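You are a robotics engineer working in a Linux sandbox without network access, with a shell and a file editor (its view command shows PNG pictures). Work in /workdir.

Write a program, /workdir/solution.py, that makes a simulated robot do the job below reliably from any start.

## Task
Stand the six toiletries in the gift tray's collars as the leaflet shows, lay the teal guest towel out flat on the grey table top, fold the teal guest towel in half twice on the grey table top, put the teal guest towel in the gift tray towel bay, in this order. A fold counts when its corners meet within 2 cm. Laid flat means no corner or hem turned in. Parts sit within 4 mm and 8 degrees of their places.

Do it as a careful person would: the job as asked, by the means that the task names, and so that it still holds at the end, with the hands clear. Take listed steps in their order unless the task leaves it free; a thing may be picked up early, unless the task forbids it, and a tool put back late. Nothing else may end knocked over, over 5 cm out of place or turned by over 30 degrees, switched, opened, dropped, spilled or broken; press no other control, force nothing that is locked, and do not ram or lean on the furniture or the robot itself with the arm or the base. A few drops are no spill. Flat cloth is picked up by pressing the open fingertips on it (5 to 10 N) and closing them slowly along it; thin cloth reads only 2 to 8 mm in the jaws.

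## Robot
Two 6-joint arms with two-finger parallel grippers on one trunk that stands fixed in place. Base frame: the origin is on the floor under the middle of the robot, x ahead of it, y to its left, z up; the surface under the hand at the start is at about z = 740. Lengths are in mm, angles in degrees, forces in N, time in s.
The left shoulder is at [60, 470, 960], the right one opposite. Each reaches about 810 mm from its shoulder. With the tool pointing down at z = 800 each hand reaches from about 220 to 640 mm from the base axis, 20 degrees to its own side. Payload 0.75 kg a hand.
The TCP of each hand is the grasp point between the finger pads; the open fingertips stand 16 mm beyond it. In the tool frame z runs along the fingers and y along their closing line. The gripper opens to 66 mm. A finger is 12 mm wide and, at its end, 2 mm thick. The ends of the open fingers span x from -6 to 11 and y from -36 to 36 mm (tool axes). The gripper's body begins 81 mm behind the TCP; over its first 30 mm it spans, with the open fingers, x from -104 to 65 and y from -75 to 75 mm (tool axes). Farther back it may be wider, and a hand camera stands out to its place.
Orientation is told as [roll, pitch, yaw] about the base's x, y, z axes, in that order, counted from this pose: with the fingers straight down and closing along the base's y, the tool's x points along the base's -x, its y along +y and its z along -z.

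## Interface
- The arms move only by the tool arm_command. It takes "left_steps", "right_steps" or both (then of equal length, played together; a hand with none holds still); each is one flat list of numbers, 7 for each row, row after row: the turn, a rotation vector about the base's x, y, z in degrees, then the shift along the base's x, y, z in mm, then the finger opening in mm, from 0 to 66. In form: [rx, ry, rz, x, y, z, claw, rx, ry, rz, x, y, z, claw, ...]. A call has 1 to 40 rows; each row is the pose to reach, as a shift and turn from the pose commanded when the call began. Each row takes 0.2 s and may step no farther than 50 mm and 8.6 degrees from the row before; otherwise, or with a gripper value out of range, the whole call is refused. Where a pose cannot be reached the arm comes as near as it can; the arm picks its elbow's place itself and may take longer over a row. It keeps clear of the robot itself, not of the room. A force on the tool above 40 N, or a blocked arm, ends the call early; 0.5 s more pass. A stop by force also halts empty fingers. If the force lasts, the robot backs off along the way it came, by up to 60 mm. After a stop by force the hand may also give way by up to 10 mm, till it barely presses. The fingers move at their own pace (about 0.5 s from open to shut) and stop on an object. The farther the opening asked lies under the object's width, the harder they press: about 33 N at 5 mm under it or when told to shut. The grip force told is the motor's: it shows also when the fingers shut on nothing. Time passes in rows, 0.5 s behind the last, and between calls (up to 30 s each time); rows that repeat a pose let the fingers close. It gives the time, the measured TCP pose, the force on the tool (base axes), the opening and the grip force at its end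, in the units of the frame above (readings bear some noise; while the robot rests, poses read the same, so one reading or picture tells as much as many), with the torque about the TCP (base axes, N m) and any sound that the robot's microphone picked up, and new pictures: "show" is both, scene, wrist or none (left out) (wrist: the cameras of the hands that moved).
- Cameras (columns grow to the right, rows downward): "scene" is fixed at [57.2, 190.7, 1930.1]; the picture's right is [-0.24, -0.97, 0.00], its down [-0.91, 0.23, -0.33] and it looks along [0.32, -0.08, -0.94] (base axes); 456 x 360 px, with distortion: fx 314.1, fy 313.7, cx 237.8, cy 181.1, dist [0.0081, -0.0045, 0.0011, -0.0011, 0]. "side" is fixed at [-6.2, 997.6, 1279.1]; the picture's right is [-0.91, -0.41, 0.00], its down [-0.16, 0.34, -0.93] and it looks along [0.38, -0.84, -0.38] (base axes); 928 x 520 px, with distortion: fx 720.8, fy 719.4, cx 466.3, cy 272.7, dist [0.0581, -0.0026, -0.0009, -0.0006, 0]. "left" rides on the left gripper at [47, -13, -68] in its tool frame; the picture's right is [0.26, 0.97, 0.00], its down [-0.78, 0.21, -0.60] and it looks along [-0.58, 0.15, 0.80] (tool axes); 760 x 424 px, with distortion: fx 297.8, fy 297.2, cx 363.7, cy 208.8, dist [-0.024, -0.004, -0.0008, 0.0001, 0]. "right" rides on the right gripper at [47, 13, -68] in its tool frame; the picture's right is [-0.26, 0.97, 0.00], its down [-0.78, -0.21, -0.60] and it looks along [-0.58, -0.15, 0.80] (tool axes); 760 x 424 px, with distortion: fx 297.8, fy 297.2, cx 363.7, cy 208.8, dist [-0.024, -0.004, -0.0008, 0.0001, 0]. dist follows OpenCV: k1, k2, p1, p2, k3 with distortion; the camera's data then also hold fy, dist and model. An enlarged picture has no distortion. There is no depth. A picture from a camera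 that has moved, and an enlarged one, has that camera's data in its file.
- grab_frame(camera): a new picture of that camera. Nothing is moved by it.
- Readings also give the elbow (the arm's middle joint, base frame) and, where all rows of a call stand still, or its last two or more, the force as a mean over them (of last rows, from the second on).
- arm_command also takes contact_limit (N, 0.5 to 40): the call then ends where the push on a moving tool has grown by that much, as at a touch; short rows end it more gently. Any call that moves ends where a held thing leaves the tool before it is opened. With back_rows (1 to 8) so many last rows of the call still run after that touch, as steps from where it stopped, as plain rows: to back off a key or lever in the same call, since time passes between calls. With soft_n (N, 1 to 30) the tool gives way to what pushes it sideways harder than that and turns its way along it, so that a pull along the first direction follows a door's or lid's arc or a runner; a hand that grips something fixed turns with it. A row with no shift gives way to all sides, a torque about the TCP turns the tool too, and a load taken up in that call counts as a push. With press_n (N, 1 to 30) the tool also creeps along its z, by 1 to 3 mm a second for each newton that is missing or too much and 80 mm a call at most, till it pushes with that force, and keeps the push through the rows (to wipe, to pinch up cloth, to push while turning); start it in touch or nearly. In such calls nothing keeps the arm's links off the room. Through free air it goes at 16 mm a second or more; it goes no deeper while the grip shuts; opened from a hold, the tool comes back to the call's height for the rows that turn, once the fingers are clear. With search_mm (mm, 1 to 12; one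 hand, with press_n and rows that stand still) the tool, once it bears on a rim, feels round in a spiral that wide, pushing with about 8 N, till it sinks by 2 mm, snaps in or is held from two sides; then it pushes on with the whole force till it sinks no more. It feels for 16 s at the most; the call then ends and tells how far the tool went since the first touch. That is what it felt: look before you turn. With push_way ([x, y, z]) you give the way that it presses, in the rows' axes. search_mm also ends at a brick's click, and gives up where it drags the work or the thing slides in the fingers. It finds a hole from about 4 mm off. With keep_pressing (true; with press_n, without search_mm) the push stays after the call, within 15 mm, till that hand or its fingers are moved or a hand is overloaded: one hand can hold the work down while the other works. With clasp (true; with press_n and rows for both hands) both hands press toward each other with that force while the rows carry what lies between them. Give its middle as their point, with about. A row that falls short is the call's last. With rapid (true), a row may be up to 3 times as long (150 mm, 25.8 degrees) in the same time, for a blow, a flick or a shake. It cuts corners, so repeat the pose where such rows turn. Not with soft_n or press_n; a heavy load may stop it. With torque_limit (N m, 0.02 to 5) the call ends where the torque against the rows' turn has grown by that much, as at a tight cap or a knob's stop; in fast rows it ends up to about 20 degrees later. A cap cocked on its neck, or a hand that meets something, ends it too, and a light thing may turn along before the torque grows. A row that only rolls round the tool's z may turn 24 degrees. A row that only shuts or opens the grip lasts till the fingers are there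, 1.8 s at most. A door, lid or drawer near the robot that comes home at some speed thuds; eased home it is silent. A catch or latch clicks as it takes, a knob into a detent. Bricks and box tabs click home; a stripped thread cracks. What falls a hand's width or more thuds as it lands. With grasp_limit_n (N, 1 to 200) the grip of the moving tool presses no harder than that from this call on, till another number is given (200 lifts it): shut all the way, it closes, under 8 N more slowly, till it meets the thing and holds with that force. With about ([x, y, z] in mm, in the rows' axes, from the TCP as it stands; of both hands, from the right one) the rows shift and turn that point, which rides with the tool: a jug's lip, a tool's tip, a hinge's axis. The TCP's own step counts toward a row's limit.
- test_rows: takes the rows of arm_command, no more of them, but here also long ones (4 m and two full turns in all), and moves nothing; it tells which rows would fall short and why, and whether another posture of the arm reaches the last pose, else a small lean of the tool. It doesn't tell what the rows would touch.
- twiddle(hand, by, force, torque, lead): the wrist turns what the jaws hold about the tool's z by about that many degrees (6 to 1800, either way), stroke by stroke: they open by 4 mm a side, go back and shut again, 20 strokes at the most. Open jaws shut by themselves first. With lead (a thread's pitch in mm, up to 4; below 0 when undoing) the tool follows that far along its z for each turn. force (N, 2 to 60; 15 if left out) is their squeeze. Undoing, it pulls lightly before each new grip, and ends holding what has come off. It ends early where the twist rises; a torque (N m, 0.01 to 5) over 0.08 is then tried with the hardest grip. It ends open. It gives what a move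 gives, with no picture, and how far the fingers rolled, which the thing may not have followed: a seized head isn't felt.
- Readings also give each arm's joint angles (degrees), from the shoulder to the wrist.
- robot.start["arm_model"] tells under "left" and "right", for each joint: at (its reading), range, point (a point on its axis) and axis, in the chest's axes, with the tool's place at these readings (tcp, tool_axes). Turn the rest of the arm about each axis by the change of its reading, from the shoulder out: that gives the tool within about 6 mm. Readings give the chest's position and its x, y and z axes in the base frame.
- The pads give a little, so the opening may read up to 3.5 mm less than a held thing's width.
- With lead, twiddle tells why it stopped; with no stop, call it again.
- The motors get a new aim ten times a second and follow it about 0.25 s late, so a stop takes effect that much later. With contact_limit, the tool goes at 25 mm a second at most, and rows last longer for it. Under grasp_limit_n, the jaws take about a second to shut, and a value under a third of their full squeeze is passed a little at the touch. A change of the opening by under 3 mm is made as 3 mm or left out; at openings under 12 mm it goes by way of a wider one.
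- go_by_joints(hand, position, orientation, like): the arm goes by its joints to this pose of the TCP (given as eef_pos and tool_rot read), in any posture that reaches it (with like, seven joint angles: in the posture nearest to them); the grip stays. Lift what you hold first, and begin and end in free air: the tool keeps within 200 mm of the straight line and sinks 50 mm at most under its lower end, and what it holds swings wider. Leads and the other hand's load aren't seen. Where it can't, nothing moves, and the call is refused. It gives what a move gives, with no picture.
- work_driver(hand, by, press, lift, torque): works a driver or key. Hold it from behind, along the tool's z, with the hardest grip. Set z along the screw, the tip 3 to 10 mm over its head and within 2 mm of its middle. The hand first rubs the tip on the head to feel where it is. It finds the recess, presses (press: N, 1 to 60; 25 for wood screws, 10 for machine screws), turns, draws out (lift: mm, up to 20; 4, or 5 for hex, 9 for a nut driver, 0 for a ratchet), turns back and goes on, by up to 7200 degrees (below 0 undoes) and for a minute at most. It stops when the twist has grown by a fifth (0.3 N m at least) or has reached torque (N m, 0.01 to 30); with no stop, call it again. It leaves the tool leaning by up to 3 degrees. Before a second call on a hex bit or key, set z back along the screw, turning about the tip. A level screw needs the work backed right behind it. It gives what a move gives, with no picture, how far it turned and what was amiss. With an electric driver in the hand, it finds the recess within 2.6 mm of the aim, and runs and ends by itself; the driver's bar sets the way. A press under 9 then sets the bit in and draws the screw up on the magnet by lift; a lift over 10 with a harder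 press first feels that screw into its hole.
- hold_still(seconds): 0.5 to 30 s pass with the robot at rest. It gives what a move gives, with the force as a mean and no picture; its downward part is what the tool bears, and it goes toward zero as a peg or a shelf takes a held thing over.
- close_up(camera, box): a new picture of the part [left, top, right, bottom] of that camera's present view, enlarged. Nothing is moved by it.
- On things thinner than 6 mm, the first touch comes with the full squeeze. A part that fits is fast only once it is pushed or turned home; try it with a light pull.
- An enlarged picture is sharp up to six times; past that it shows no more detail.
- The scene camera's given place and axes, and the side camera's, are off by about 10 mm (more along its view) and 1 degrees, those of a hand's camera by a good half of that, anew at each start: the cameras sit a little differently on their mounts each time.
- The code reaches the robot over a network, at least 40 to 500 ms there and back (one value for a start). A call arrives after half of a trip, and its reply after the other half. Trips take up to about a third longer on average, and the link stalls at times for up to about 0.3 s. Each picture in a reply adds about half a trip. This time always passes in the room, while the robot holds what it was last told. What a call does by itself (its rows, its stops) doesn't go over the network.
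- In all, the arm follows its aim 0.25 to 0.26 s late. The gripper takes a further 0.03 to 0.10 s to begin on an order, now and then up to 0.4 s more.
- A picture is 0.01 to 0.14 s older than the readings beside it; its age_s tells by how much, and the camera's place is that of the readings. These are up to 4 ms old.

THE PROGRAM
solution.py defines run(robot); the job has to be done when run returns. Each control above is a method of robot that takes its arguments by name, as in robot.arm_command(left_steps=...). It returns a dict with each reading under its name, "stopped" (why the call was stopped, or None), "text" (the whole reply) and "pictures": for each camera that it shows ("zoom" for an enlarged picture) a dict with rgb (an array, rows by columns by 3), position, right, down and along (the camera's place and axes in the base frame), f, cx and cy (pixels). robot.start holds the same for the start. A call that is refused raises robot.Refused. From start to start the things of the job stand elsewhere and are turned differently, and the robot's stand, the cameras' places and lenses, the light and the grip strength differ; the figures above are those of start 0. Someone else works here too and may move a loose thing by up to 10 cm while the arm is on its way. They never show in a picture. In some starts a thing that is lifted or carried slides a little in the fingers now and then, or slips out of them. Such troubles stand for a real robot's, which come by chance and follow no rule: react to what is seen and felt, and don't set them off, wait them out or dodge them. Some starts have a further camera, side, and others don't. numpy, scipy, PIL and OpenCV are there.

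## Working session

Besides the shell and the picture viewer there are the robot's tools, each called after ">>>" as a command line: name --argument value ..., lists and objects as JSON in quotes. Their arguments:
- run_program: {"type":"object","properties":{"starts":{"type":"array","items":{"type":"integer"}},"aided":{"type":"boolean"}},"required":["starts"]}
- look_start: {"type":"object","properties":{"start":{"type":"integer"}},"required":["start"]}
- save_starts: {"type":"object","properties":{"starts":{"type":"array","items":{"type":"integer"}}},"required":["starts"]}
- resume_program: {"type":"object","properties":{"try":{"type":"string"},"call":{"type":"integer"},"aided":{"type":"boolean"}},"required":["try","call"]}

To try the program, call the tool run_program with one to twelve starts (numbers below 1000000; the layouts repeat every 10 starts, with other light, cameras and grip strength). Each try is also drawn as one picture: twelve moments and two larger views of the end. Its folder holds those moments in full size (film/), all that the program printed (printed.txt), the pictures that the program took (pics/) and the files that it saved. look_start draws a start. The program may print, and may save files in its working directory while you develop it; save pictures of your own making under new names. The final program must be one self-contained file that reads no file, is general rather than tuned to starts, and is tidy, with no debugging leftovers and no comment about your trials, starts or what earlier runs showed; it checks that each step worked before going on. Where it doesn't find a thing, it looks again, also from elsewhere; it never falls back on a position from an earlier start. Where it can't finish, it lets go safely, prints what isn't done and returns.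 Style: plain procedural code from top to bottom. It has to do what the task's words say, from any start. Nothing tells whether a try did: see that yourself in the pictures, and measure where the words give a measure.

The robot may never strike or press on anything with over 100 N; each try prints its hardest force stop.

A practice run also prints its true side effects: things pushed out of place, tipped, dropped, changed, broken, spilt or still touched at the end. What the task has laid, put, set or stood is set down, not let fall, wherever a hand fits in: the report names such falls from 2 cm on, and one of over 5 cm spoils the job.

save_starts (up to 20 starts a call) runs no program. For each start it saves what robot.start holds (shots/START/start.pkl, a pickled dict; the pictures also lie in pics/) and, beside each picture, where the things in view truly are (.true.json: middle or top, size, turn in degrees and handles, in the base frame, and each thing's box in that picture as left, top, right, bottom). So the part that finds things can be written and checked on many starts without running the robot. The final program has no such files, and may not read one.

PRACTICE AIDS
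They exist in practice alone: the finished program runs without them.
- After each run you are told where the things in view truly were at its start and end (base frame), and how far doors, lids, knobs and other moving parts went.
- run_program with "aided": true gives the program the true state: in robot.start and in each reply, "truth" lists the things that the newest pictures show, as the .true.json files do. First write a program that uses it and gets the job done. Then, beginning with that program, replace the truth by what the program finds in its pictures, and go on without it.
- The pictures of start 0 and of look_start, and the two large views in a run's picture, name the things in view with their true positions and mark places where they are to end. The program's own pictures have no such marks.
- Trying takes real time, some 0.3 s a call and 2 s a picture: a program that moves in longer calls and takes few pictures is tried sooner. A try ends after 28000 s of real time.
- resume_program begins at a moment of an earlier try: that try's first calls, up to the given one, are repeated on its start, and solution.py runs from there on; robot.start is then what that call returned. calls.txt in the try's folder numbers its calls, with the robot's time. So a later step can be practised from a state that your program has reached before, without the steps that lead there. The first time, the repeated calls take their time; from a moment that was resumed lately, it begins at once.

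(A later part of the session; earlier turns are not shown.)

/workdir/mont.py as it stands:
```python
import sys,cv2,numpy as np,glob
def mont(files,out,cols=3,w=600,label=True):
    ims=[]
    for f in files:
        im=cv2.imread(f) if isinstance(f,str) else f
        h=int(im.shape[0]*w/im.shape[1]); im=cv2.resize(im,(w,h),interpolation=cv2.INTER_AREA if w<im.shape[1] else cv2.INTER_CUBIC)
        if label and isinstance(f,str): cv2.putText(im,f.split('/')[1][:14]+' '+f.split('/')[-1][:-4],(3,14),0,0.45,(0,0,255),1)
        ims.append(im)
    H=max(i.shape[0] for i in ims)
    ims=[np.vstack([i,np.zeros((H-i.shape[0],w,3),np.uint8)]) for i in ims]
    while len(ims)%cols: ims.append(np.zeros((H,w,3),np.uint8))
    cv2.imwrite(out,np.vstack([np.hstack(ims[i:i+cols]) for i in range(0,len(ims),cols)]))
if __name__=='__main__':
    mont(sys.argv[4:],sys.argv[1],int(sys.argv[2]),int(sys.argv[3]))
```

```bash
cd /workdir && cat src/j_flat.py exp/h2.py exp/w13.py t53.py t52.py
```

```text
# ---------------------------------------------------------------- laying the towel flat

def hang(hand):
    """Lift the towel by the spot that the hand holds until it hangs free before the other hand's camera;
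    gives how far it reaches down."""
    here, other = hand_pose(hand)[0], OTHER[hand]
    top = np.array([S["place"][1] + 100, 60 - 60 * SIDE[hand], TABLE + 480])
    S["arm"][other]["claw"] = 66.0
    travel(other, (at(top - 330 * SIDE[hand] * Y, TABLE + 210), attitude(90 * SIDE[hand], 15)), pace=42)
    sweep({hand: [at(here, max(here[2], TABLE + 130)), at((here + top) / 2, TABLE + 440), top]}, pace=26, rest=5)
    view, S["towel"] = look(other), at(top, TABLE)
    depths = np.arange(230.0, 476, 3)
    plane = hand_pose(hand)[0] + block(np.arange(-110, 111, 3), (0,), -depths).reshape(-1, len(depths), 3)
    widths = (sample(tint(view["rgb"], TEAL, 2.0), project(view, plane)) > 0.035).sum(0)
    return depths[widths > 1].max(initial=230)


def lay_tail(hand, reach):
    """Lower the hanging towel to the hand's side, so that its lowest corner trails on the table."""
    top, aside = hand_pose(hand)[0], SIDE[hand] * Y
    sweep({hand: [at(top, TABLE + reach + 25), at(top + 120 * aside, TABLE + reach - 30),
                  at(top + 250 * aside, TABLE + max(reach - 150, 110))]}, pace=24)


def take_tail(hand):
    """Pinch the tip of the tail that lies before the hand; tells whether it was caught."""
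    cloth = towel_map([look(hand)], TABLE + PLY / 2, 2.0)
    tips = vertices(outline_of(cloth, MAP_LOW, 2.0), 165) if cloth.sum() > 500 else []
    for tip in sorted(tips, key=lambda tip: tip["angle"] / 4 - SIDE[hand] * tip["point"][1])[:1]:
        for _, pose in pinches(hand, tip, 18)[:1]:
            return bool(pinch({hand: pose}, {hand: tip}))
    return False


def spread_diagonal(hand):
    """Pass the towel from hand to hand, each taking the corner that hangs lowest, until they hold two
    opposite corners; then spread it, doubled along that diagonal."""
    for turn_number in range(6):
        reach = hang(hand)
        if not has_cloth(hand):
            return
        lay_tail(hand, reach)
        if not has_cloth(hand) or not take_tail(OTHER[hand]):
            continue
        if reach < 405 - 10 * turn_number:
            lift_abreast(min(reach - 50, 250), 400)
        elif spread_out(min(reach - 45, 390), True):
            return
        hand = OTHER[hand] if has_cloth(OTHER[hand]) else hand
    put_down(hand)


def put_down(hand):
    """Lower what the hand holds of the towel to the table, and let go."""
    y, near = S["place"]
    S["towel"] = np.array([near + 130, y - 50, TABLE])
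    sweep({hand: [at(S["towel"], max(hand_pose(hand)[0][2], TABLE + 150)), S["towel"] + 45 * Z]}, pace=20)
    release({hand: np.zeros(3)})


def take_anywhere(loop):
    """Pinch the towel at the sharpest vertex that a hand can reach, or farther in where it may lie in plies."""
    inset = 42 if len(hems_of(loop)) > 2 and area_of(loop) < 0.6 else S["dice"].uniform(20, 30)
    options = [(cost + vertex["angle"] / 15 + S["dice"].uniform(0, 2), hand, vertex, pose)
               for vertex in vertices(loop, 165) for hand in HANDS for cost, pose in pinches(hand, vertex, inset)[:1]]
    for _, hand, vertex, pose in sorted(options, key=lambda option: option[0])[:1]:
        pinch({hand: pose}, {hand: vertex})


def upper_hem(views, loop):
    """Where the towel lies doubled along a diagonal, a pair of spots on the long hem of the upper ply. That hem
    shows as a dark line from one end of the diagonal across the lower ply."""
    gaps = np.linalg.norm(loop[:, None] - loop, axis=2)
    tips, polygon = loop[list(np.unravel_index(gaps.argmax(), gaps.shape))], loop[:, :2].astype(np.float32)
    if gaps.max() < 400:
        return []
    ways, lines = np.arange(60.0, 356, 5), []
    for end, far_end in (tips, tips[::-1]):
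        side = np.sign(np.cross(far_end - end, loop.mean(0) - end)[2])
        for angle, offset, _ in block(np.arange(28, 58), np.arange(-21, 40, 3), (0,)):
            along = heading(bearing(far_end - end) + side * angle)
            inward = -side * np.cross(Z, along)
            lines.append((at(end + offset * inward, TABLE + 1.5 * PLY), along, inward))
    starts, alongs, inwards = (np.array(part)[:, None] for part in zip(*lines))
    points = starts + alongs * ways[:, None]
    depth = np.array([cv2.pointPolygonTest(polygon, (x, y), True) for x, y in points[:, ::4, :2].reshape(-1, 2)])
    depth = np.repeat(depth.reshape(len(lines), -1), 4, axis=1)[:, :len(ways)]
    dark = np.clip(shade(views, points, inwards) - 0.08, 0, 0.12) * np.where(depth > 14, 1, 0.3 * (depth > -8))
    best = dark.sum(1).argmax()
    start, along, inward = lines[best]
    last = ways[dark[best] > 0].max(initial=0)
    spots = []
    for way in (max(55, ways[(dark[best] > 0) & (depth[best] > -8)].min(initial=0) - 10), last - 25):
        point = at(start + way * along, TABLE)
        spot = spot_on(loop, point, inward, 36)
        spots.append(moved(spot, point - spot["point"], inward))
    return [(0, *spots)] if length(spots[0]["point"] - spots[1]["point"]) > 170 else []


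def hem_pairs(loop, hem):
    """Pairs of spots near the ends of a hem, with how much less good they are than its corners."""
    first, last = (end["point"] for end in hem["ends"])
    return [(a + b, spot_on(loop, first + (29 + 24 * a) * hem["along"], hem["inward"]),
             spot_on(loop, last - (29 + 24 * b) * hem["along"], hem["inward"]))
            for a in range(3) for b in range(3) if hem["length"] - 24 * (a + b) > 255]


def long_hems(loop):
    """Pairs of spots on the long hems; the hem that was held last is the likeliest to be turned in."""
    return [(cost + abs(TOWEL[1] - hem["length"]) / 15 + hem["bulge"] / 8 + 2 * (abs(hem["middle"][0] - S["laid"]) < 80)
             + 3 * abs(hem["along"][0]) + S["dice"].uniform(0, 1.5), a, b)
            for hem in hems_of(loop) for cost, a, b in hem_pairs(loop, hem) if np.ptp(loop @ hem["along"]) > TOWEL[1] - 28]


def spread_hem(poses, spots):
    """Pinch a hem with both hands, anew where one has caught a second ply, and spread the towel by it."""
    if not pinch(poses, spots):
        return False
    for gape, push in RETRIES():
        thick = [hand for hand in HANDS if opening(hand) > 6.2]
        if thick:
            goals = {hand: (at(hand_pose(hand)[0] + 7 * heading(S["dice"].uniform(0, 360)), TABLE + 1.5 * PLY), hand_pose(hand)[1])
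                     for hand in thick}
            release({hand: 0 * X for hand in thick}, height=15)
            come_down(goals, gape, 2, push)
            if not gather({hand: 0 * X for hand in thick}, push):
                return False
    span = hand_pose("left")[0] - hand_pose("right")[0]
    spread_out(length(span), np.cross(span, spots["left"]["inward"])[2] > 0)
    return True


def RETRIES():
    return [(S["dice"].choice([22.0, 30.0]), float(S["dice"].choice([3, 7]))) for _ in range(2)]


def by_corners(hem):
    """The two spots of a hem by which it is folded."""
    return [moved(end, sign * 26 * hem["along"], hem["inward"]) for end, sign in zip(hem["ends"], (1, -1))]


def far_hold(hems):
    return best_pair([(0, *by_corners(hems[2]))], 8, ACROSS)


def lies_flat(hems):
    """Whether these four hems are those of the whole towel, lying as the folds need it."""
    y, near = S["place"]
    corners = np.array([hem["ends"][0]["point"] for hem in hems])
    return (all(abs(hem["length"] - size) < 16 and hem["bulge"] < 12 for hem, size in zip(hems, TOWEL[::-1] * 2))
            and hems[0]["inward"][0] > 0.97 and corners[:, 0].min() > near - 22 and abs(corners[:, 1].mean() - y) < 45
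            and far_hold(hems))


def lay_flat():
    """Spread the towel again and again until it lies flat; gives its hems."""
    passes, doubled = 0, False
    for _ in range(40):
        views, loop = survey_towel()
        hems = oblong(loop)
        if hems and lies_flat(hems):
            return hems
        pairs = long_hems(loop) if area_of(loop) > 0.68 else upper_hem(views, loop) if doubled else []
        hold = passes < 5 and best_pair(pairs, 18)
        passes = passes + 1 if hold else 0
        if not hold:
            take_anywhere(loop)
        elif spread_hem(*hold):
            doubled = False
        for hand in [hand for hand in HANDS if has_cloth(hand)][:1]:
            spread_diagonal(hand)
            passes, doubled = 0, True
    raise GiveUp("the towel does not come to lie flat")
def CC(): return tc(False)[S['order']]
def spreads():
    C=tc(False)[:,:2]; d=np.linalg.norm(C[:,None]-C,axis=2); return d
def rel(frame):
    C=placed(inverse(frame),CC())[:,:2]; return [spreads().max().round(1),(C-C.mean(0)).round().astype(int).tolist()]
PICS=[None]
def note(tag):
    if PICS[0] and re.search(PICS[0],tag): 
        c=hand_pose('right' if tag.startswith(('sc','ov')) or not (has_cloth('left') or S['arm']['left']['claw']<40) else 'left')[0]; side(tag,((c[0]-130,c[0]+150),(c[1]-150,c[1]+150),(TABLE,TABLE+150)))
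    else: tc()
    C=CC(); log('   ST',tag,[(h[0],hand_pose(h)[0].round().tolist(),opening(h)) for h in HANDS],C.round().astype(int).tolist(),'top',true('towel')['top_z'])
import re
def crease_of(loop,frame):
    hems=[h for h in hems_of(loop) if h['inward']@frame[1][:,0]<-0.9]
    return hems and midway(loop,hems[0])
def folds(loop,hems):
    C=tc(); S['order']=[np.linalg.norm(C-h['ends'][0]['point'],axis=1).argmin() for h in hems]
    frame=fold_once(loop,hems)
    if not frame: log('RES1 failed'); return
    C=placed(inverse(frame),CC())[:,:2]; s=np.sign(frame[1][0,0]); log('RES1 bottom-top',s*(C[3]-C[0]),s*(C[2]-C[1]))
    loop=survey_towel()[1]; hems=oblong(loop)
    if not hems: log('no oblong'); return
    frame=fold_again(loop,hems)
    if not frame: log('RES2 failed'); return
    log('RES2',*rel(frame))
    loop=survey_towel()[1]; spot=crease_of(loop,frame); S['frame']=frame
    if not spot or not scoop(spot): log('RES3 not scooped'); return
    note('scooped')
    ok=lay_in(); log('RES3',ok,*rel((S['tray'][0],turn(-90*Z)@S['tray'][1])),placed(inverse(S['tray']),np.array(true('towel')['centre'])))
def body(robot):
    spy_cloth(); PICS[0]='hangs|laid|free|scoop'
    views=[look(h) for h in HANDS]; loop=outline_of(towel_map(views,TABLE+PLY/2,2.0),MAP_LOW,2.0); hems=oblong(loop)
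    folds(loop,hems)
def run(robot):
    robot=Proxy(robot); resume(robot)
    try: body(robot)
    except Exception: log(traceback.format_exc()); print('failed')
    log('END',robot.n); dump(); save_state('state.pkl')
exec(open('t52.py').read().split("if __name__")[0])
log=print; note=lambda *a:0
def rect(c,a,b):
    m=np.zeros((400,700),bool); m[int((c[0]-a/2-80)/2):int((c[0]+a/2-80)/2),int((c[1]-b/2+700)/2):int((c[1]+b/2+700)/2)]=True; return outline_of(m,MAP_LOW,2.0)
def fold(poses,ends,gape,plies,targets,reach):
    t=time.time(); plan=plan_drape(poses,targets,reach)
    print('   ',len(targets),plan and (plan[0][0][:2],round(bearing(plan[0][1][:,0])),[round(np.degrees(np.arcsin(abs(p[-1][1][2,1])))) for p in plan[1].values()]),[(round(bearing(-p[1][:,0])),round(np.degrees(np.arccos(-p[1][2,2])))) for p in poses.values()],round(time.time()-t,1)); return plan and plan[0]
park=lambda h:0
other_hand=lambda h: np.empty((0,3))
for l in range(10):
    layout(l); choose_place(); y,near=S['place']; print(l,y,near); t=time.time()
    loop=rect((near+146,y),292,351); f=fold_once(loop,oblong(loop))
    if not f: continue
    loop=rect(placed(f,-65*X),146,351); f=fold_again(loop,oblong(loop))
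    if f: print('    scoop',[(round(c),round(bearing(-p[1][:,0]))) for c,p in scoops(dict(point=f[0],inward=-f[1][:,0]))][:2])
    pose=placed(S["tray"], np.array([BAY - 40, 40, 250])),attitude(bearing(S['tray'][1][:,0]))
    targets = [(0, chain(S["tray"], (np.array([BAY + aside, way * 80, TRAY_FLOOR]), turn(Z * 90 * way)))) for way in (-1, 1) for aside in (0, -8)]
    fold(dict(right=pose),0,0,0,targets,150); print('    t',round(time.time()-t))
exec(open('dev.py').read())
import itertools
def layout(l):
    state(f'052_start{ {0:10,1:11,2:12,3:13,4:24,5:13,6:16,7:17,8:18,9:29}[l]}')
    if l==5: S['leaflet']=(np.array([632,-94,740.])-96.5*heading(4),turn(Z*4))
    S['heap']=np.empty((0,3)); S['held']={}
def margin(hand,pose,pts,w=36):
    m=slack(hand,pose)-4
    if m>0: m=min(m,trunk_gap(hand,pose))
    if m>0: m=min(m,clearance(pose,hand_boxes(None,w),pts)-10)
    return m
if __name__=='__main__':
  for l in range(10):
    layout(l); pts=obstacles(); low=pts[pts[:,2]<TABLE+40]
    for sign in (1,-1):
        res=[]
        for yaw,x,y in block(np.arange(-20,21,10),np.arange(335,470,15),np.arange(20,150,15)):
            way=sign*heading(yaw); across=heading(yaw+90); c=np.array([x,y,TABLE])
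            loc=(low-c)@np.array([way,across]).T
            if ((loc[:,0]>-170)&(loc[:,0]<25)&(np.abs(loc[:,1])<190)).any(): continue
            if min((c+a*way+b*across)[0] for a in(-145,10) for b in(-178,178))<S['table edge']+5: continue
            leans=[]
            for h in HANDS[::-1]:
                best=(0,0)
                for lean in (70,60,50,40,30):
                    z=max(14,75*np.sin(np.radians(lean))-97*np.cos(np.radians(lean))+16)
                    ok=[t for t in (0,10,-10,20,30) if margin(h,(c+SIDE[h]*158*across+z*Z,turn(np.cross(Z,way)*lean)@attitude(yaw-SIDE[h]*90,t)),pts)>0]
                    if ok: best=(lean,ok[0]); break
                leans.append(best)
                if not best[0]: break
            if len(leans)==2: res.append((min(a for a,_ in leans)+sum(a for a,_ in leans)/10-sum(abs(t) for _,t in leans)/10-abs(yaw)/10,int(yaw),int(x),int(y),leans))
        print(l,sign,[r[1:] for r in sorted(res,reverse=True)[:3]])
```

```bash
cd /workdir && cat exp/dev_tail.py exp/e8.py mk.py dev.py
```

```text
# ======== development only
import pickle, time, traceback, sys
np.set_printoptions(suppress=True, linewidth=200, precision=1)
TRUE = {}
NAMES={'bath foam':'small bath foam bottle','soap':'rose soap carton','shower gel':'small shower gel bottle','bath oil':'bath oil vial','lip balm':'lip balm stick','body butter':'body butter jar','towel':'teal guest towel','tray':'gift tray','leaflet':'gift set leaflet'}
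def log(*a):
    with open('log.txt','a') as f: f.write(' '.join(str(x) for x in a)+'\n')
def true(name): return TRUE.get(NAMES.get(name,name))
class Proxy:
    def __init__(s,robot):
        s.r=robot; s.start=robot.start; s.Refused=robot.Refused; s.n=0; s.t0=time.time(); s.note(robot.start)
    def note(s,r):
        for t in r.get('truth') or []: TRUE[t['name']]=t
    def __getattr__(s,k):
        def call(**a):
            r=getattr(s.r,k)(**a); s.n+=1; s.note(r)
            f=sys._getframe(1); chain_=[]
            while f and len(chain_)<5 and f.f_code.co_name!='run': chain_.append(f.f_code.co_name); f=f.f_back
            who='<'.join(c for c in chain_ if c not in('command','go','<dictcomp>','<listcomp>'))
            if k=='arm_command':
                S['reply']=r
                log(f"#{s.n} t={r['time']:.0f} real={time.time()-s.t0:.0f} {who}",*[f"{h[0]} n={len(a[h+'_steps'])//7} {hand_pose(h)[0]} F={force(h)} o={opening(h)} g={r[h+'_grip_force']}" for h in HANDS if h+'_steps' in a],{x:y for x,y in a.items() if 'steps' not in x} or '',r['stopped'] or '',[l[:200] for l in r['text'].splitlines() if 'short' in l] or '',[l for l in r['text'].splitlines() if 'sound' in l.lower() or 'heard' in l.lower()] or '')
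            else: log(f"#{s.n} {k} {a.get('camera','')} {who}")
            return r
        return call
KEEP=[]
def keep(tag,view,**more):
    KEEP.append(dict({k:v for k,v in view.items() if k not in('rgb','raw')},tag=tag,u8=np.clip(view['raw'],0,255).astype(np.uint8),truth=dict(TRUE),n=S['robot'].n,**more))
def dump():
    pickle.dump((KEEP,{k:v for k,v in S.items() if k not in('robot','reply')}),open('keep.pkl','wb'))
def save_state(name):
    pickle.dump(dict({k:v for k,v in S.items() if k not in('robot','reply')},reply={k:v for k,v in S['reply'].items() if k!='pictures'}),open(name,'wb'))
def tpose(name):
    t=true(name); return np.r_[t['centre'],t['yaw'],t['tilt']] if t else None
def spy():
    G=globals(); fi,ft=fit_item,fit_tray
    def fit_item_(view,name,guess,doubt,spread,hidden=False):
        p,share=fi(view,name,guess,doubt,spread,hidden); who=sys._getframe(1).f_code.co_name
        if who not in('recognise','<listcomp>'):
            t=tpose(name)
            log(f'   fit {name} {who} share={share:.2f} step={step_between(guess,p)} mid={middle_of(name,p)} tilt={np.degrees(np.arccos(min(1,p[1][2,2]))):.1f} true={t}')
            keep(who,view,item=name,guess=guess,fit=p,share=share,held=dict(S['held']),tray=S['tray'],items=dict(S['item']),args=(doubt,spread))
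        return p,share
    def fit_tray_(view,guess,doubt,hidden=False):
        r=ft(view,guess,doubt,hidden); who=sys._getframe(1).f_code.co_name
        if who=='follow_tray': log(f'   tray share={r[1]:.2f} step={step_between(guess,r[0])} at={r[0][0]} {turn_of(r[0][1])} true={tpose("tray")}')
        return r
    tf=track_face
    def track_face_(view,name,guess,face,hand_at):
        p,m=tf(view,name,guess,face,hand_at); t=tpose(name); tt=true('tray')
        rel=placed(inverse(S['tray']),middle_of(name,p))-placed(inverse((at(tt['centre'],TABLE),turn(Z*(tt['yaw']+90)))),t[:3])
        log(f'   track {name} match={m:.2f} step={step_between(guess,p)} err_rel_tray={rel} true={t}')
        keep('track',view,item=name,guess=guess,fit=p,share=m,held=dict(S['held']),tray=S['tray'],items=dict(S['item']),face=face)
        return p,m
    G['fit_item'],G['fit_tray'],G['track_face']=fit_item_,fit_tray_,track_face_
def begin(robot):
    set_up_arms(robot); set_up_cameras(robot)
    S.update(leaflet=None,item={},heap=np.empty((0,3)),packed=[],collar={n:n for n in ITEMS}); S['ruled out']=[]; S['failed poses']=[]; S['misses']=[]
    learn_balance(view_of('scene',robot.start['pictures']['scene']))
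    learn_the_rig()
    log('tray',S['tray'][0],tpose('tray'))
    for h in HANDS: log(h,S['arm'][h]['offsets'],S['camera'][h]['error'])
    take_stock()
    try: read_leaflet(); log('COLLAR',S['collar'],S['robot'].n)
    except GiveUp: log('COLLAR unread')
    log('leaflet',S['leaflet'] and (placed(S['leaflet'],96.5*X),bearing(S['leaflet'][1][:,0])-90),tpose('leaflet'))
    for n,p in S['item'].items(): log(n,middle_of(n,p),round(bearing(p[1][:,0])),standing(p),tpose(n))
import glob
def resume(robot):
    r=robot.start
    for f in sorted(glob.glob('/workdir/runs/*/state*.pkl'),reverse=True):
        try: s=pickle.load(open(f,'rb'))
        except Exception: continue
        p=s.get('reply',{})
        if abs(p.get('time',-9)-r['time'])<1.2 and all(length(np.array(p[h+'_eef_pos'])-r.get(h+'_eef_pos',p[h+'_eef_pos']))<3 for h in HANDS):
            S.update(s); S.update(robot=robot,reply=r if 'left_eef_pos' in r else p); robot.n=s.get('calls',0) or int(open(f.rsplit('/',1)[0]+'/calls.txt').read().splitlines()[-1].split()[0]); log('resumed',f); return
    raise RuntimeError('no state')
def mark(tag=''):
    S['calls']=S['robot'].n; save_state(f'state_{S["calls"]}.pkl'); log('MARK',tag,S['calls'])
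def tc(fresh=True):
    if fresh: S['robot'].grab_frame(camera='scene')
    t=true('towel'); return np.array(t['own_corners'],float)
def snap(tag,cam='scene'):
    v=look(cam,block((170,640),(-260,330),(TABLE,)) if cam=='scene' else None); keep(tag,v); t=true('towel')
    log('SNAP',tag,np.array(t['own_corners']).round().astype(int).tolist(),'open',t.get('lies_open'),'top',t.get('top_z')); return v
def side(tag,box=((180,560),(-80,330),(TABLE,TABLE+140))):
    if 'side' not in S['camera']:
        p=S['robot'].grab_frame(camera='side')['pictures']['side']
        S['camera']['side']=dict(given=camera_pose(p),error=np.zeros(6),lens=lens_of(p),balance=np.ones(3))
    v=look('side',block(*box)); keep(tag,v); t=true('towel')
    log('SNAP',tag,np.array(t['own_corners']).round().astype(int).tolist(),'open',t.get('lies_open'),'top',t.get('top_z')); return v
def shown(tag,views,loop):
    if not views: log("SHOW none"); return
    t=true('towel'); C=np.array(t['own_corners'],float); V=vertices(loop)
    KEEP.append(dict(tag=tag,map=[np.nan_to_num(from_above(v,np.where(behind_fingers(v)[...,None],np.float32(0),v['rgb']),(130,-330),(700,370),TABLE+3,1.5)).clip(0,255).astype(np.uint8) for v in views],loop=loop,V=V,C=C,n=S['robot'].n,towel=S['towel'],views=[dict({k:x for k,x in v.items() if k not in('rgb','raw')},u8=np.clip(v['raw'],0,255).astype(np.uint8)) for v in views]))
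    log('SHOW',tag,C.round().astype(int).tolist(),'open',t.get('lies_open'),'top',t.get('top_z'),'hems',[(round(h['length']),round(h['bulge'])) for h in hems_of(loop)])
def show(tag):
    views,loop=survey_towel(); KEEP[-1]['tag']=tag; return views,loop,vertices(loop)
def spy_cloth():
    G=globals(); sv=sight_vertex; lk=look; last={}; S.setdefault('laid',0)
    def look_(*a): last['v']=lk(*a); return last['v']
    def sight_vertex_(hand,vertex,*a):
        p=sv(hand,vertex,*a); C=tc(False); log('   sight',hand,vertex['point'],'->',p,'true',C[np.linalg.norm(C-vertex['point'],axis=1).argmin()])
        if CLOSE: keep('sight',last['v'],sets=[((vertex['point'] if p is None else p)+vertex['rim']+3*Z,(0,255,255))])
        return p
    su,pn,hg,tt,la=survey_towel,pinch,hang,take_tail,lift_abreast
    def survey_(*a):
        r=su(*a); shown('',*r); mark(); return r
    def pinch_0(goals,*a):
        log('   hold',[(h[0],p[0][:2].round().tolist(),round(bearing(-p[1][:,0])),round(np.degrees(np.arccos(-p[1][2,2])))) for h,p in goals.items()])
        if KEEP and 'map' in KEEP[-1] and 'hold' not in KEEP[-1]: KEEP[-1]['hold']=[p[0] for p in goals.values()]; KEEP[-1]['who']=[h[0].upper() for h in goals]
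        return pn(goals,*a)
    def hang_(hand):
        r=hg(hand); C=tc(False); p=hand_pose(hand)[0]; keep('hang %d'%r,last['v'])
        log('   hang',hand,r,'true',round(p[2]-C[:,2].min()),'from corners',np.linalg.norm(C-p,axis=1).round(),opening(hand)); return r
    def take_tail_(hand):
        v=lk(hand); keep('tail',v); return tt(hand)
    def lift_(*a):
        r=la(*a); C=tc(); log('   lifted',a,r,[np.linalg.norm(C-hand_pose(h)[0],axis=1).round().tolist() for h in HANDS]); return r
    G['look'],G['sight_vertex'],G['survey_towel'],G['pinch'],G['hang'],G['take_tail'],G['lift_abreast']=look_,sight_vertex_,survey_,pinch_0,hang_,take_tail_,lift_
CLOSE=False
def spreads():
    C=tc(False)[:,:2]; d=np.linalg.norm(C[:,None]-C,axis=2); return d
class Late(Exception): pass
def elapsed(): return time.time()-S['robot'].t0
def shot(tag,hand,c,**more):
    keep(tag,look(hand,c+block((-30,65),(-65*SIDE[hand],30*SIDE[hand]),(0,25))),corner=c,shot=True,order=S.get('order'),**more)
def CC(): return tc(False)[S['order']]
def view_corners(tag,corners,high=False):
    for h,c in corners.items():
        S['arm'][h]['claw']=0.0
        if length(hand_pose(h)[0]-beside(h,c)[0])>130: travel(h,beside(h,c),pace=42)
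    far={h:[beside(h,c)] for h,c in corners.items() if length(hand_pose(h)[0]-beside(h,c)[0])>12}
    if far: move({h:[raised(hand_pose(h),TABLE+45)]+p for h,p in far.items()},pace=30)
    for h,c in corners.items(): shot(tag,h,c)
    if high:
        move({h:[shifted(h,np.array([25,-35*SIDE[h],50]))] for h in corners},pace=30)
        for h,c in corners.items(): shot(tag+'hi',h,c)
def nudge(tag,tops,shifts,plies,rng):
    gape=float(rng.choice([0,30])); push=float(rng.choice([1.5,3,6])); inset=float(rng.choice([22,32]))
    pts=obstacles(); C0=CC()
    goals={h:leaning(h,np.array([max(p[0]+inset,228),p[1]-SIDE[h]*(inset+gape/2),TABLE+PLY*plies]),0,pts) for h,p in tops.items()}
    come_down(goals,gape,plies,push)
    a={h:hand_pose(h)[0] for h in tops}
    for h in tops: shot(tag+'p0',h,at(tops[h],TABLE))
    C1=CC()
    move({h:[shifted(h,at(shifts[h],0))] for h in tops},pace=4,rest=1,press_n=push,push_way=[0,0,-1])
    b={h:hand_pose(h)[0] for h in tops}; F={h:force(h) for h in tops}
    tc(); C2=CC()
    together({h:shifted(h,(TABLE+48-hand_pose(h)[0][2])*Z) for h in tops},pace=10)
    return dict(tag=tag,gape=gape,push=push,inset=inset,shifts=shifts,a=a,b=b,F=F,C0=C0,C1=C1,C2=C2,tops=tops)
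def note(N):
    N['C3']=CC(); KEEP.append(dict(tag='nudge',N=N))
    for h in N['a']:
        log('NUDGE',N['tag'],h,N['gape'],N['push'],N['inset'],'want',N['shifts'][h][:2],'hand',(N['b'][h]-N['a'][h])[:2],'z',N['a'][h][2].round(),'moved',(N['C3']-N['C0'])[:,:2].round().astype(int).tolist())
def spy_folds():
    G=globals(); pn,rl,ga,sv=pinch,release,gather,survey_towel
    def pinch_(*a):
        r=pn(*a); log('   bites',r and [b[:2] for b in r.values()],[opening(h) for h in a[0]],'PINCH',len(a[0]),a[2:],bool(r),sys._getframe(1).f_code.co_name); return r
    def gather_(s,p):
        g=S['arm'][next(iter(s))]['claw']; r=ga(s,p); log('   GATHER',sys._getframe(1).f_code.co_name,g,p,r,[(h[0],opening(h)) for h in s]); return r
    def release_(w,*a,**k):
        if sys._getframe(1).f_code.co_name in('fold_over','lay_in'): tc(); log('   landed',[(hand_pose(h)[0].round().tolist(),opening(h)) for h in w],CC().round().astype(int).tolist())
        rl(w,*a,**k)
    def survey_():
        if elapsed()>LIMIT+420: raise Late()
        return sv()
    G['pinch'],G['release'],G['gather'],G['survey_towel']=pinch_,release_,gather_,survey_
LIMIT=3500
def rel(): C=CC()[:,:2]; return [spreads().max().round(),C[2]-C[1],C[3]-C[1],C[0]-C[1]]
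def towel_trial():
    rng=np.random.default_rng(int(S['tray'][0][1]**2*7)%1000); y,near=S['place']
    for cycle in range(12):
        t0=time.time(); n0=S['robot'].n
        log('===== flatten'); hems=lay_flat(); C=tc(False); dump()
        order=S['order']=[np.linalg.norm(C-h['ends'][0]['point'],axis=1).argmin() for h in hems]
        log('RES0',S['robot'].n-n0,round(time.time()-t0),true('towel').get('lies_open'),C[order].round().astype(int).tolist())
        corners=dict(zip(HANDS,[e['point'] for e in hems[0]['ends']]))
        view_corners('f0',corners)
        ALLOW[0]=rng.choice([4,10])*X-4*Y; ALLOW[1]=3*X-19*Y
        log('===== fold 1')
        if not fold_once(hems): continue
        view_corners('f1',corners,True); C=CC()[:,:2]
        log('RES1',ALLOW[0],C[3]-C[0],C[2]-C[1])
        if max(length(C[3]-C[0]),length(C[2]-C[1]))>70: continue
        for rnd in range(4):
            C=CC(); err=dict(left=C[0]-4*Y-C[3],right=C[1]-C[2])
            if rnd==1: err={h:e+np.array([rng.uniform(-12,14),rng.uniform(-10,10),0]) for h,e in err.items()}
            if rnd==3 and max(length(e[:2]) for e in err.values())<5: break
            N=nudge('n1',dict(left=C[3],right=C[2]),err,2,rng)
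            view_corners('f1n',corners); note(N)
        loop=survey_towel()[1]; hems=oblong(loop); C=CC()[:,:2]; KEEP[-1].update(tag='F1',order=order)
        log('RES1N',C[3]-C[0],C[2]-C[1],hems and [round(h['length']) for h in hems])
        if not hems or area_of(loop)>0.6: continue
        log('===== fold 2')
        if not fold_again(loop,hems): continue
        corners=dict(right=hems[0]['ends'][1]['point']); park('left')
        view_corners('f2',corners,True); log('RES2',*rel()); dump()
        if spreads().max()>80: continue
        for rnd in range(3):
            C=CC(); err=dict(right=(C[1]+C[2])/2+3*Y-C[0])
            if rnd==1: err={h:e+np.array([rng.uniform(-12,12),rng.uniform(-10,12),0]) for h,e in err.items()}
            N=nudge('n2',dict(right=C[0]),err,4,rng)
            view_corners('f2n',corners); note(N)
        log('RES2N',*rel())
        for k in range(5):
            loop=survey_towel()[1]; hems=oblong(loop); KEEP[-1].update(tag='F2',order=order)
            if not hems:
                H=[h for h in hems_of(loop) if h['inward'][1]>0.8]
                if not H or area_of(loop)>0.35: break
                hems=[None,H[0]]
            last=k==4 or elapsed()>LIMIT
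            how=dict(bite=rng.choice([42,50]),height=rng.choice([13,18,22]),askew=rng.choice([-20,-35])); COMB[0]=rng.choice([0,20])
            log('===== carry',how,COMB[0]); before=rel()
            if not scoop(hems[1],**how): log('RES3 none'); continue
            tc(); log('   scooped',opening('right'),*rel(),CC()[:,2])
            frame=(lambda: S['tray']) if last else (lambda: (np.array([near+85-BAY,y-80,TABLE-TRAY_FLOOR]),np.eye(3)))
            sw=sweep; first=[1]
            def sweep_(*a,**k):
                sw(*a,**k)
                if first: first.pop(); tc(); log('   hangs',opening('right'),np.linalg.norm(CC()-hand_pose('right')[0],axis=1).round())
            globals()['sweep']=sweep_
            lay_in(frame,wrap(bearing(frame()[1][:,0])-bearing(hems[1]['along'])),last)
            globals()['sweep']=sw
            c=at(placed(frame(),np.array([BAY-73,-88,0])),TABLE)
            if last:
                S['arm']['right']['claw']=0.0; go('right',raised(hand_pose('right'),TABLE+110))
                go('right',(beside('right',c)[0]+55*Z,beside('right',c)[1])); shot('bay','right',c,tray=S['tray'])
            else: view_corners('f3',dict(right=c))
            log('RES3',how,COMB[0],*before,'->',*rel(),np.array(true('towel')['centre'])-placed(frame(),BAY*X),last)
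            if last:
                travel('right',pose_to_see('right',placed(S['tray'],-35*X),attitude(0,-20),330),pace=40); keep('bayall',look('right',tray_points()),tray=S['tray'],order=order); park('right'); return
            if spreads().max()>90: break
        if elapsed()>LIMIT-600: return
def run(robot):
    robot=Proxy(robot)
    try:
        begin(robot); S['towel']=at(S['heap'].mean(0),TABLE); S['dice']=np.random.default_rng(0)
        S['table edge']=S['tray'][0][0]-TRAY_HALF-45
        for n in ITEMS:
            log('=====',n); pack(n)
        S['heap']=np.empty((0,3)); park('left'); choose_place(); log('PLACE',S['place']); spy_cloth(); spy_folds()
        towel_trial()
    except Late: log('LATE')
    except Exception: log(traceback.format_exc()); print('failed')
    log('END',robot.n); dump(); save_state('state.pkl')
import sys,glob
src=''.join(open(f).read() for f in sorted(glob.glob('/workdir/src/[a-z]_*.py')))
if len(sys.argv)>1: src+=open('/workdir/exp/dev_tail.py').read()+''.join(open(f).read() for f in sys.argv[1:] if f!='-')
compile(src,'solution.py','exec'); open('/workdir/solution.py','w').write(src); print(len(src.splitlines()),'lines')
import pickle,types,sys,glob,time
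exec(''.join(open(f).read() for f in sorted(glob.glob('/workdir/src/[a-y]_*.py'))))
np.set_printoptions(suppress=True,linewidth=200,precision=2)
def tr(r,name):
    for t in r.get('truth') or []:
        if t['name']==name: return t
def boot(start):
    rb=types.SimpleNamespace(start=start); set_up_arms(rb); set_up_cameras(rb); return rb
def draw(view,sets,k=1):
    im=np.clip(view['rgb'],0,255).astype(np.uint8)[...,::-1].copy()
    if k!=1: im=cv2.resize(im,None,fx=k,fy=k,interpolation=cv2.INTER_CUBIC)
    for P,c in sets:
        if len(P)==0: continue
        for u in (project(view,P)+.5)*k-.5:
            if np.abs(u).max()<5000: cv2.circle(im,(int(u[0]*16),int(u[1]*16)),12,c,-1,cv2.LINE_AA,4)
    return im
from mont import mont
NAMES={'bath foam':'small bath foam bottle','soap':'rose soap carton','shower gel':'small shower gel bottle','bath oil':'bath oil vial','lip balm':'lip balm stick','body butter':'body butter jar','towel':'teal guest towel','tray':'gift tray','leaflet':'gift set leaflet'}
def load(run):
    K,s=pickle.load(open(f'/workdir/runs/{run}/keep.pkl','rb')); S.clear(); S.update(s)
    for k in K:
        k['raw']=k['u8'].astype(np.float32); k['rgb']=k['raw']*S['camera'][k['name']]['balance'].astype(np.float32)
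    return K
import json
def state(run):
    S.clear(); S.update(pickle.load(open(f'/workdir/runs/{run}/state.pkl','rb')))
def pic(run,f,name=None,op=None):
    p=json.load(open(f'/workdir/runs/{run}/pics/{f}.json')); p['rgb']=cv2.imread(f'/workdir/runs/{run}/pics/{f}.png')[...,::-1].copy()
    v=view_of(name or f.split('_')[1],p)
    if op is not None: v['opening']=op
    return v
```

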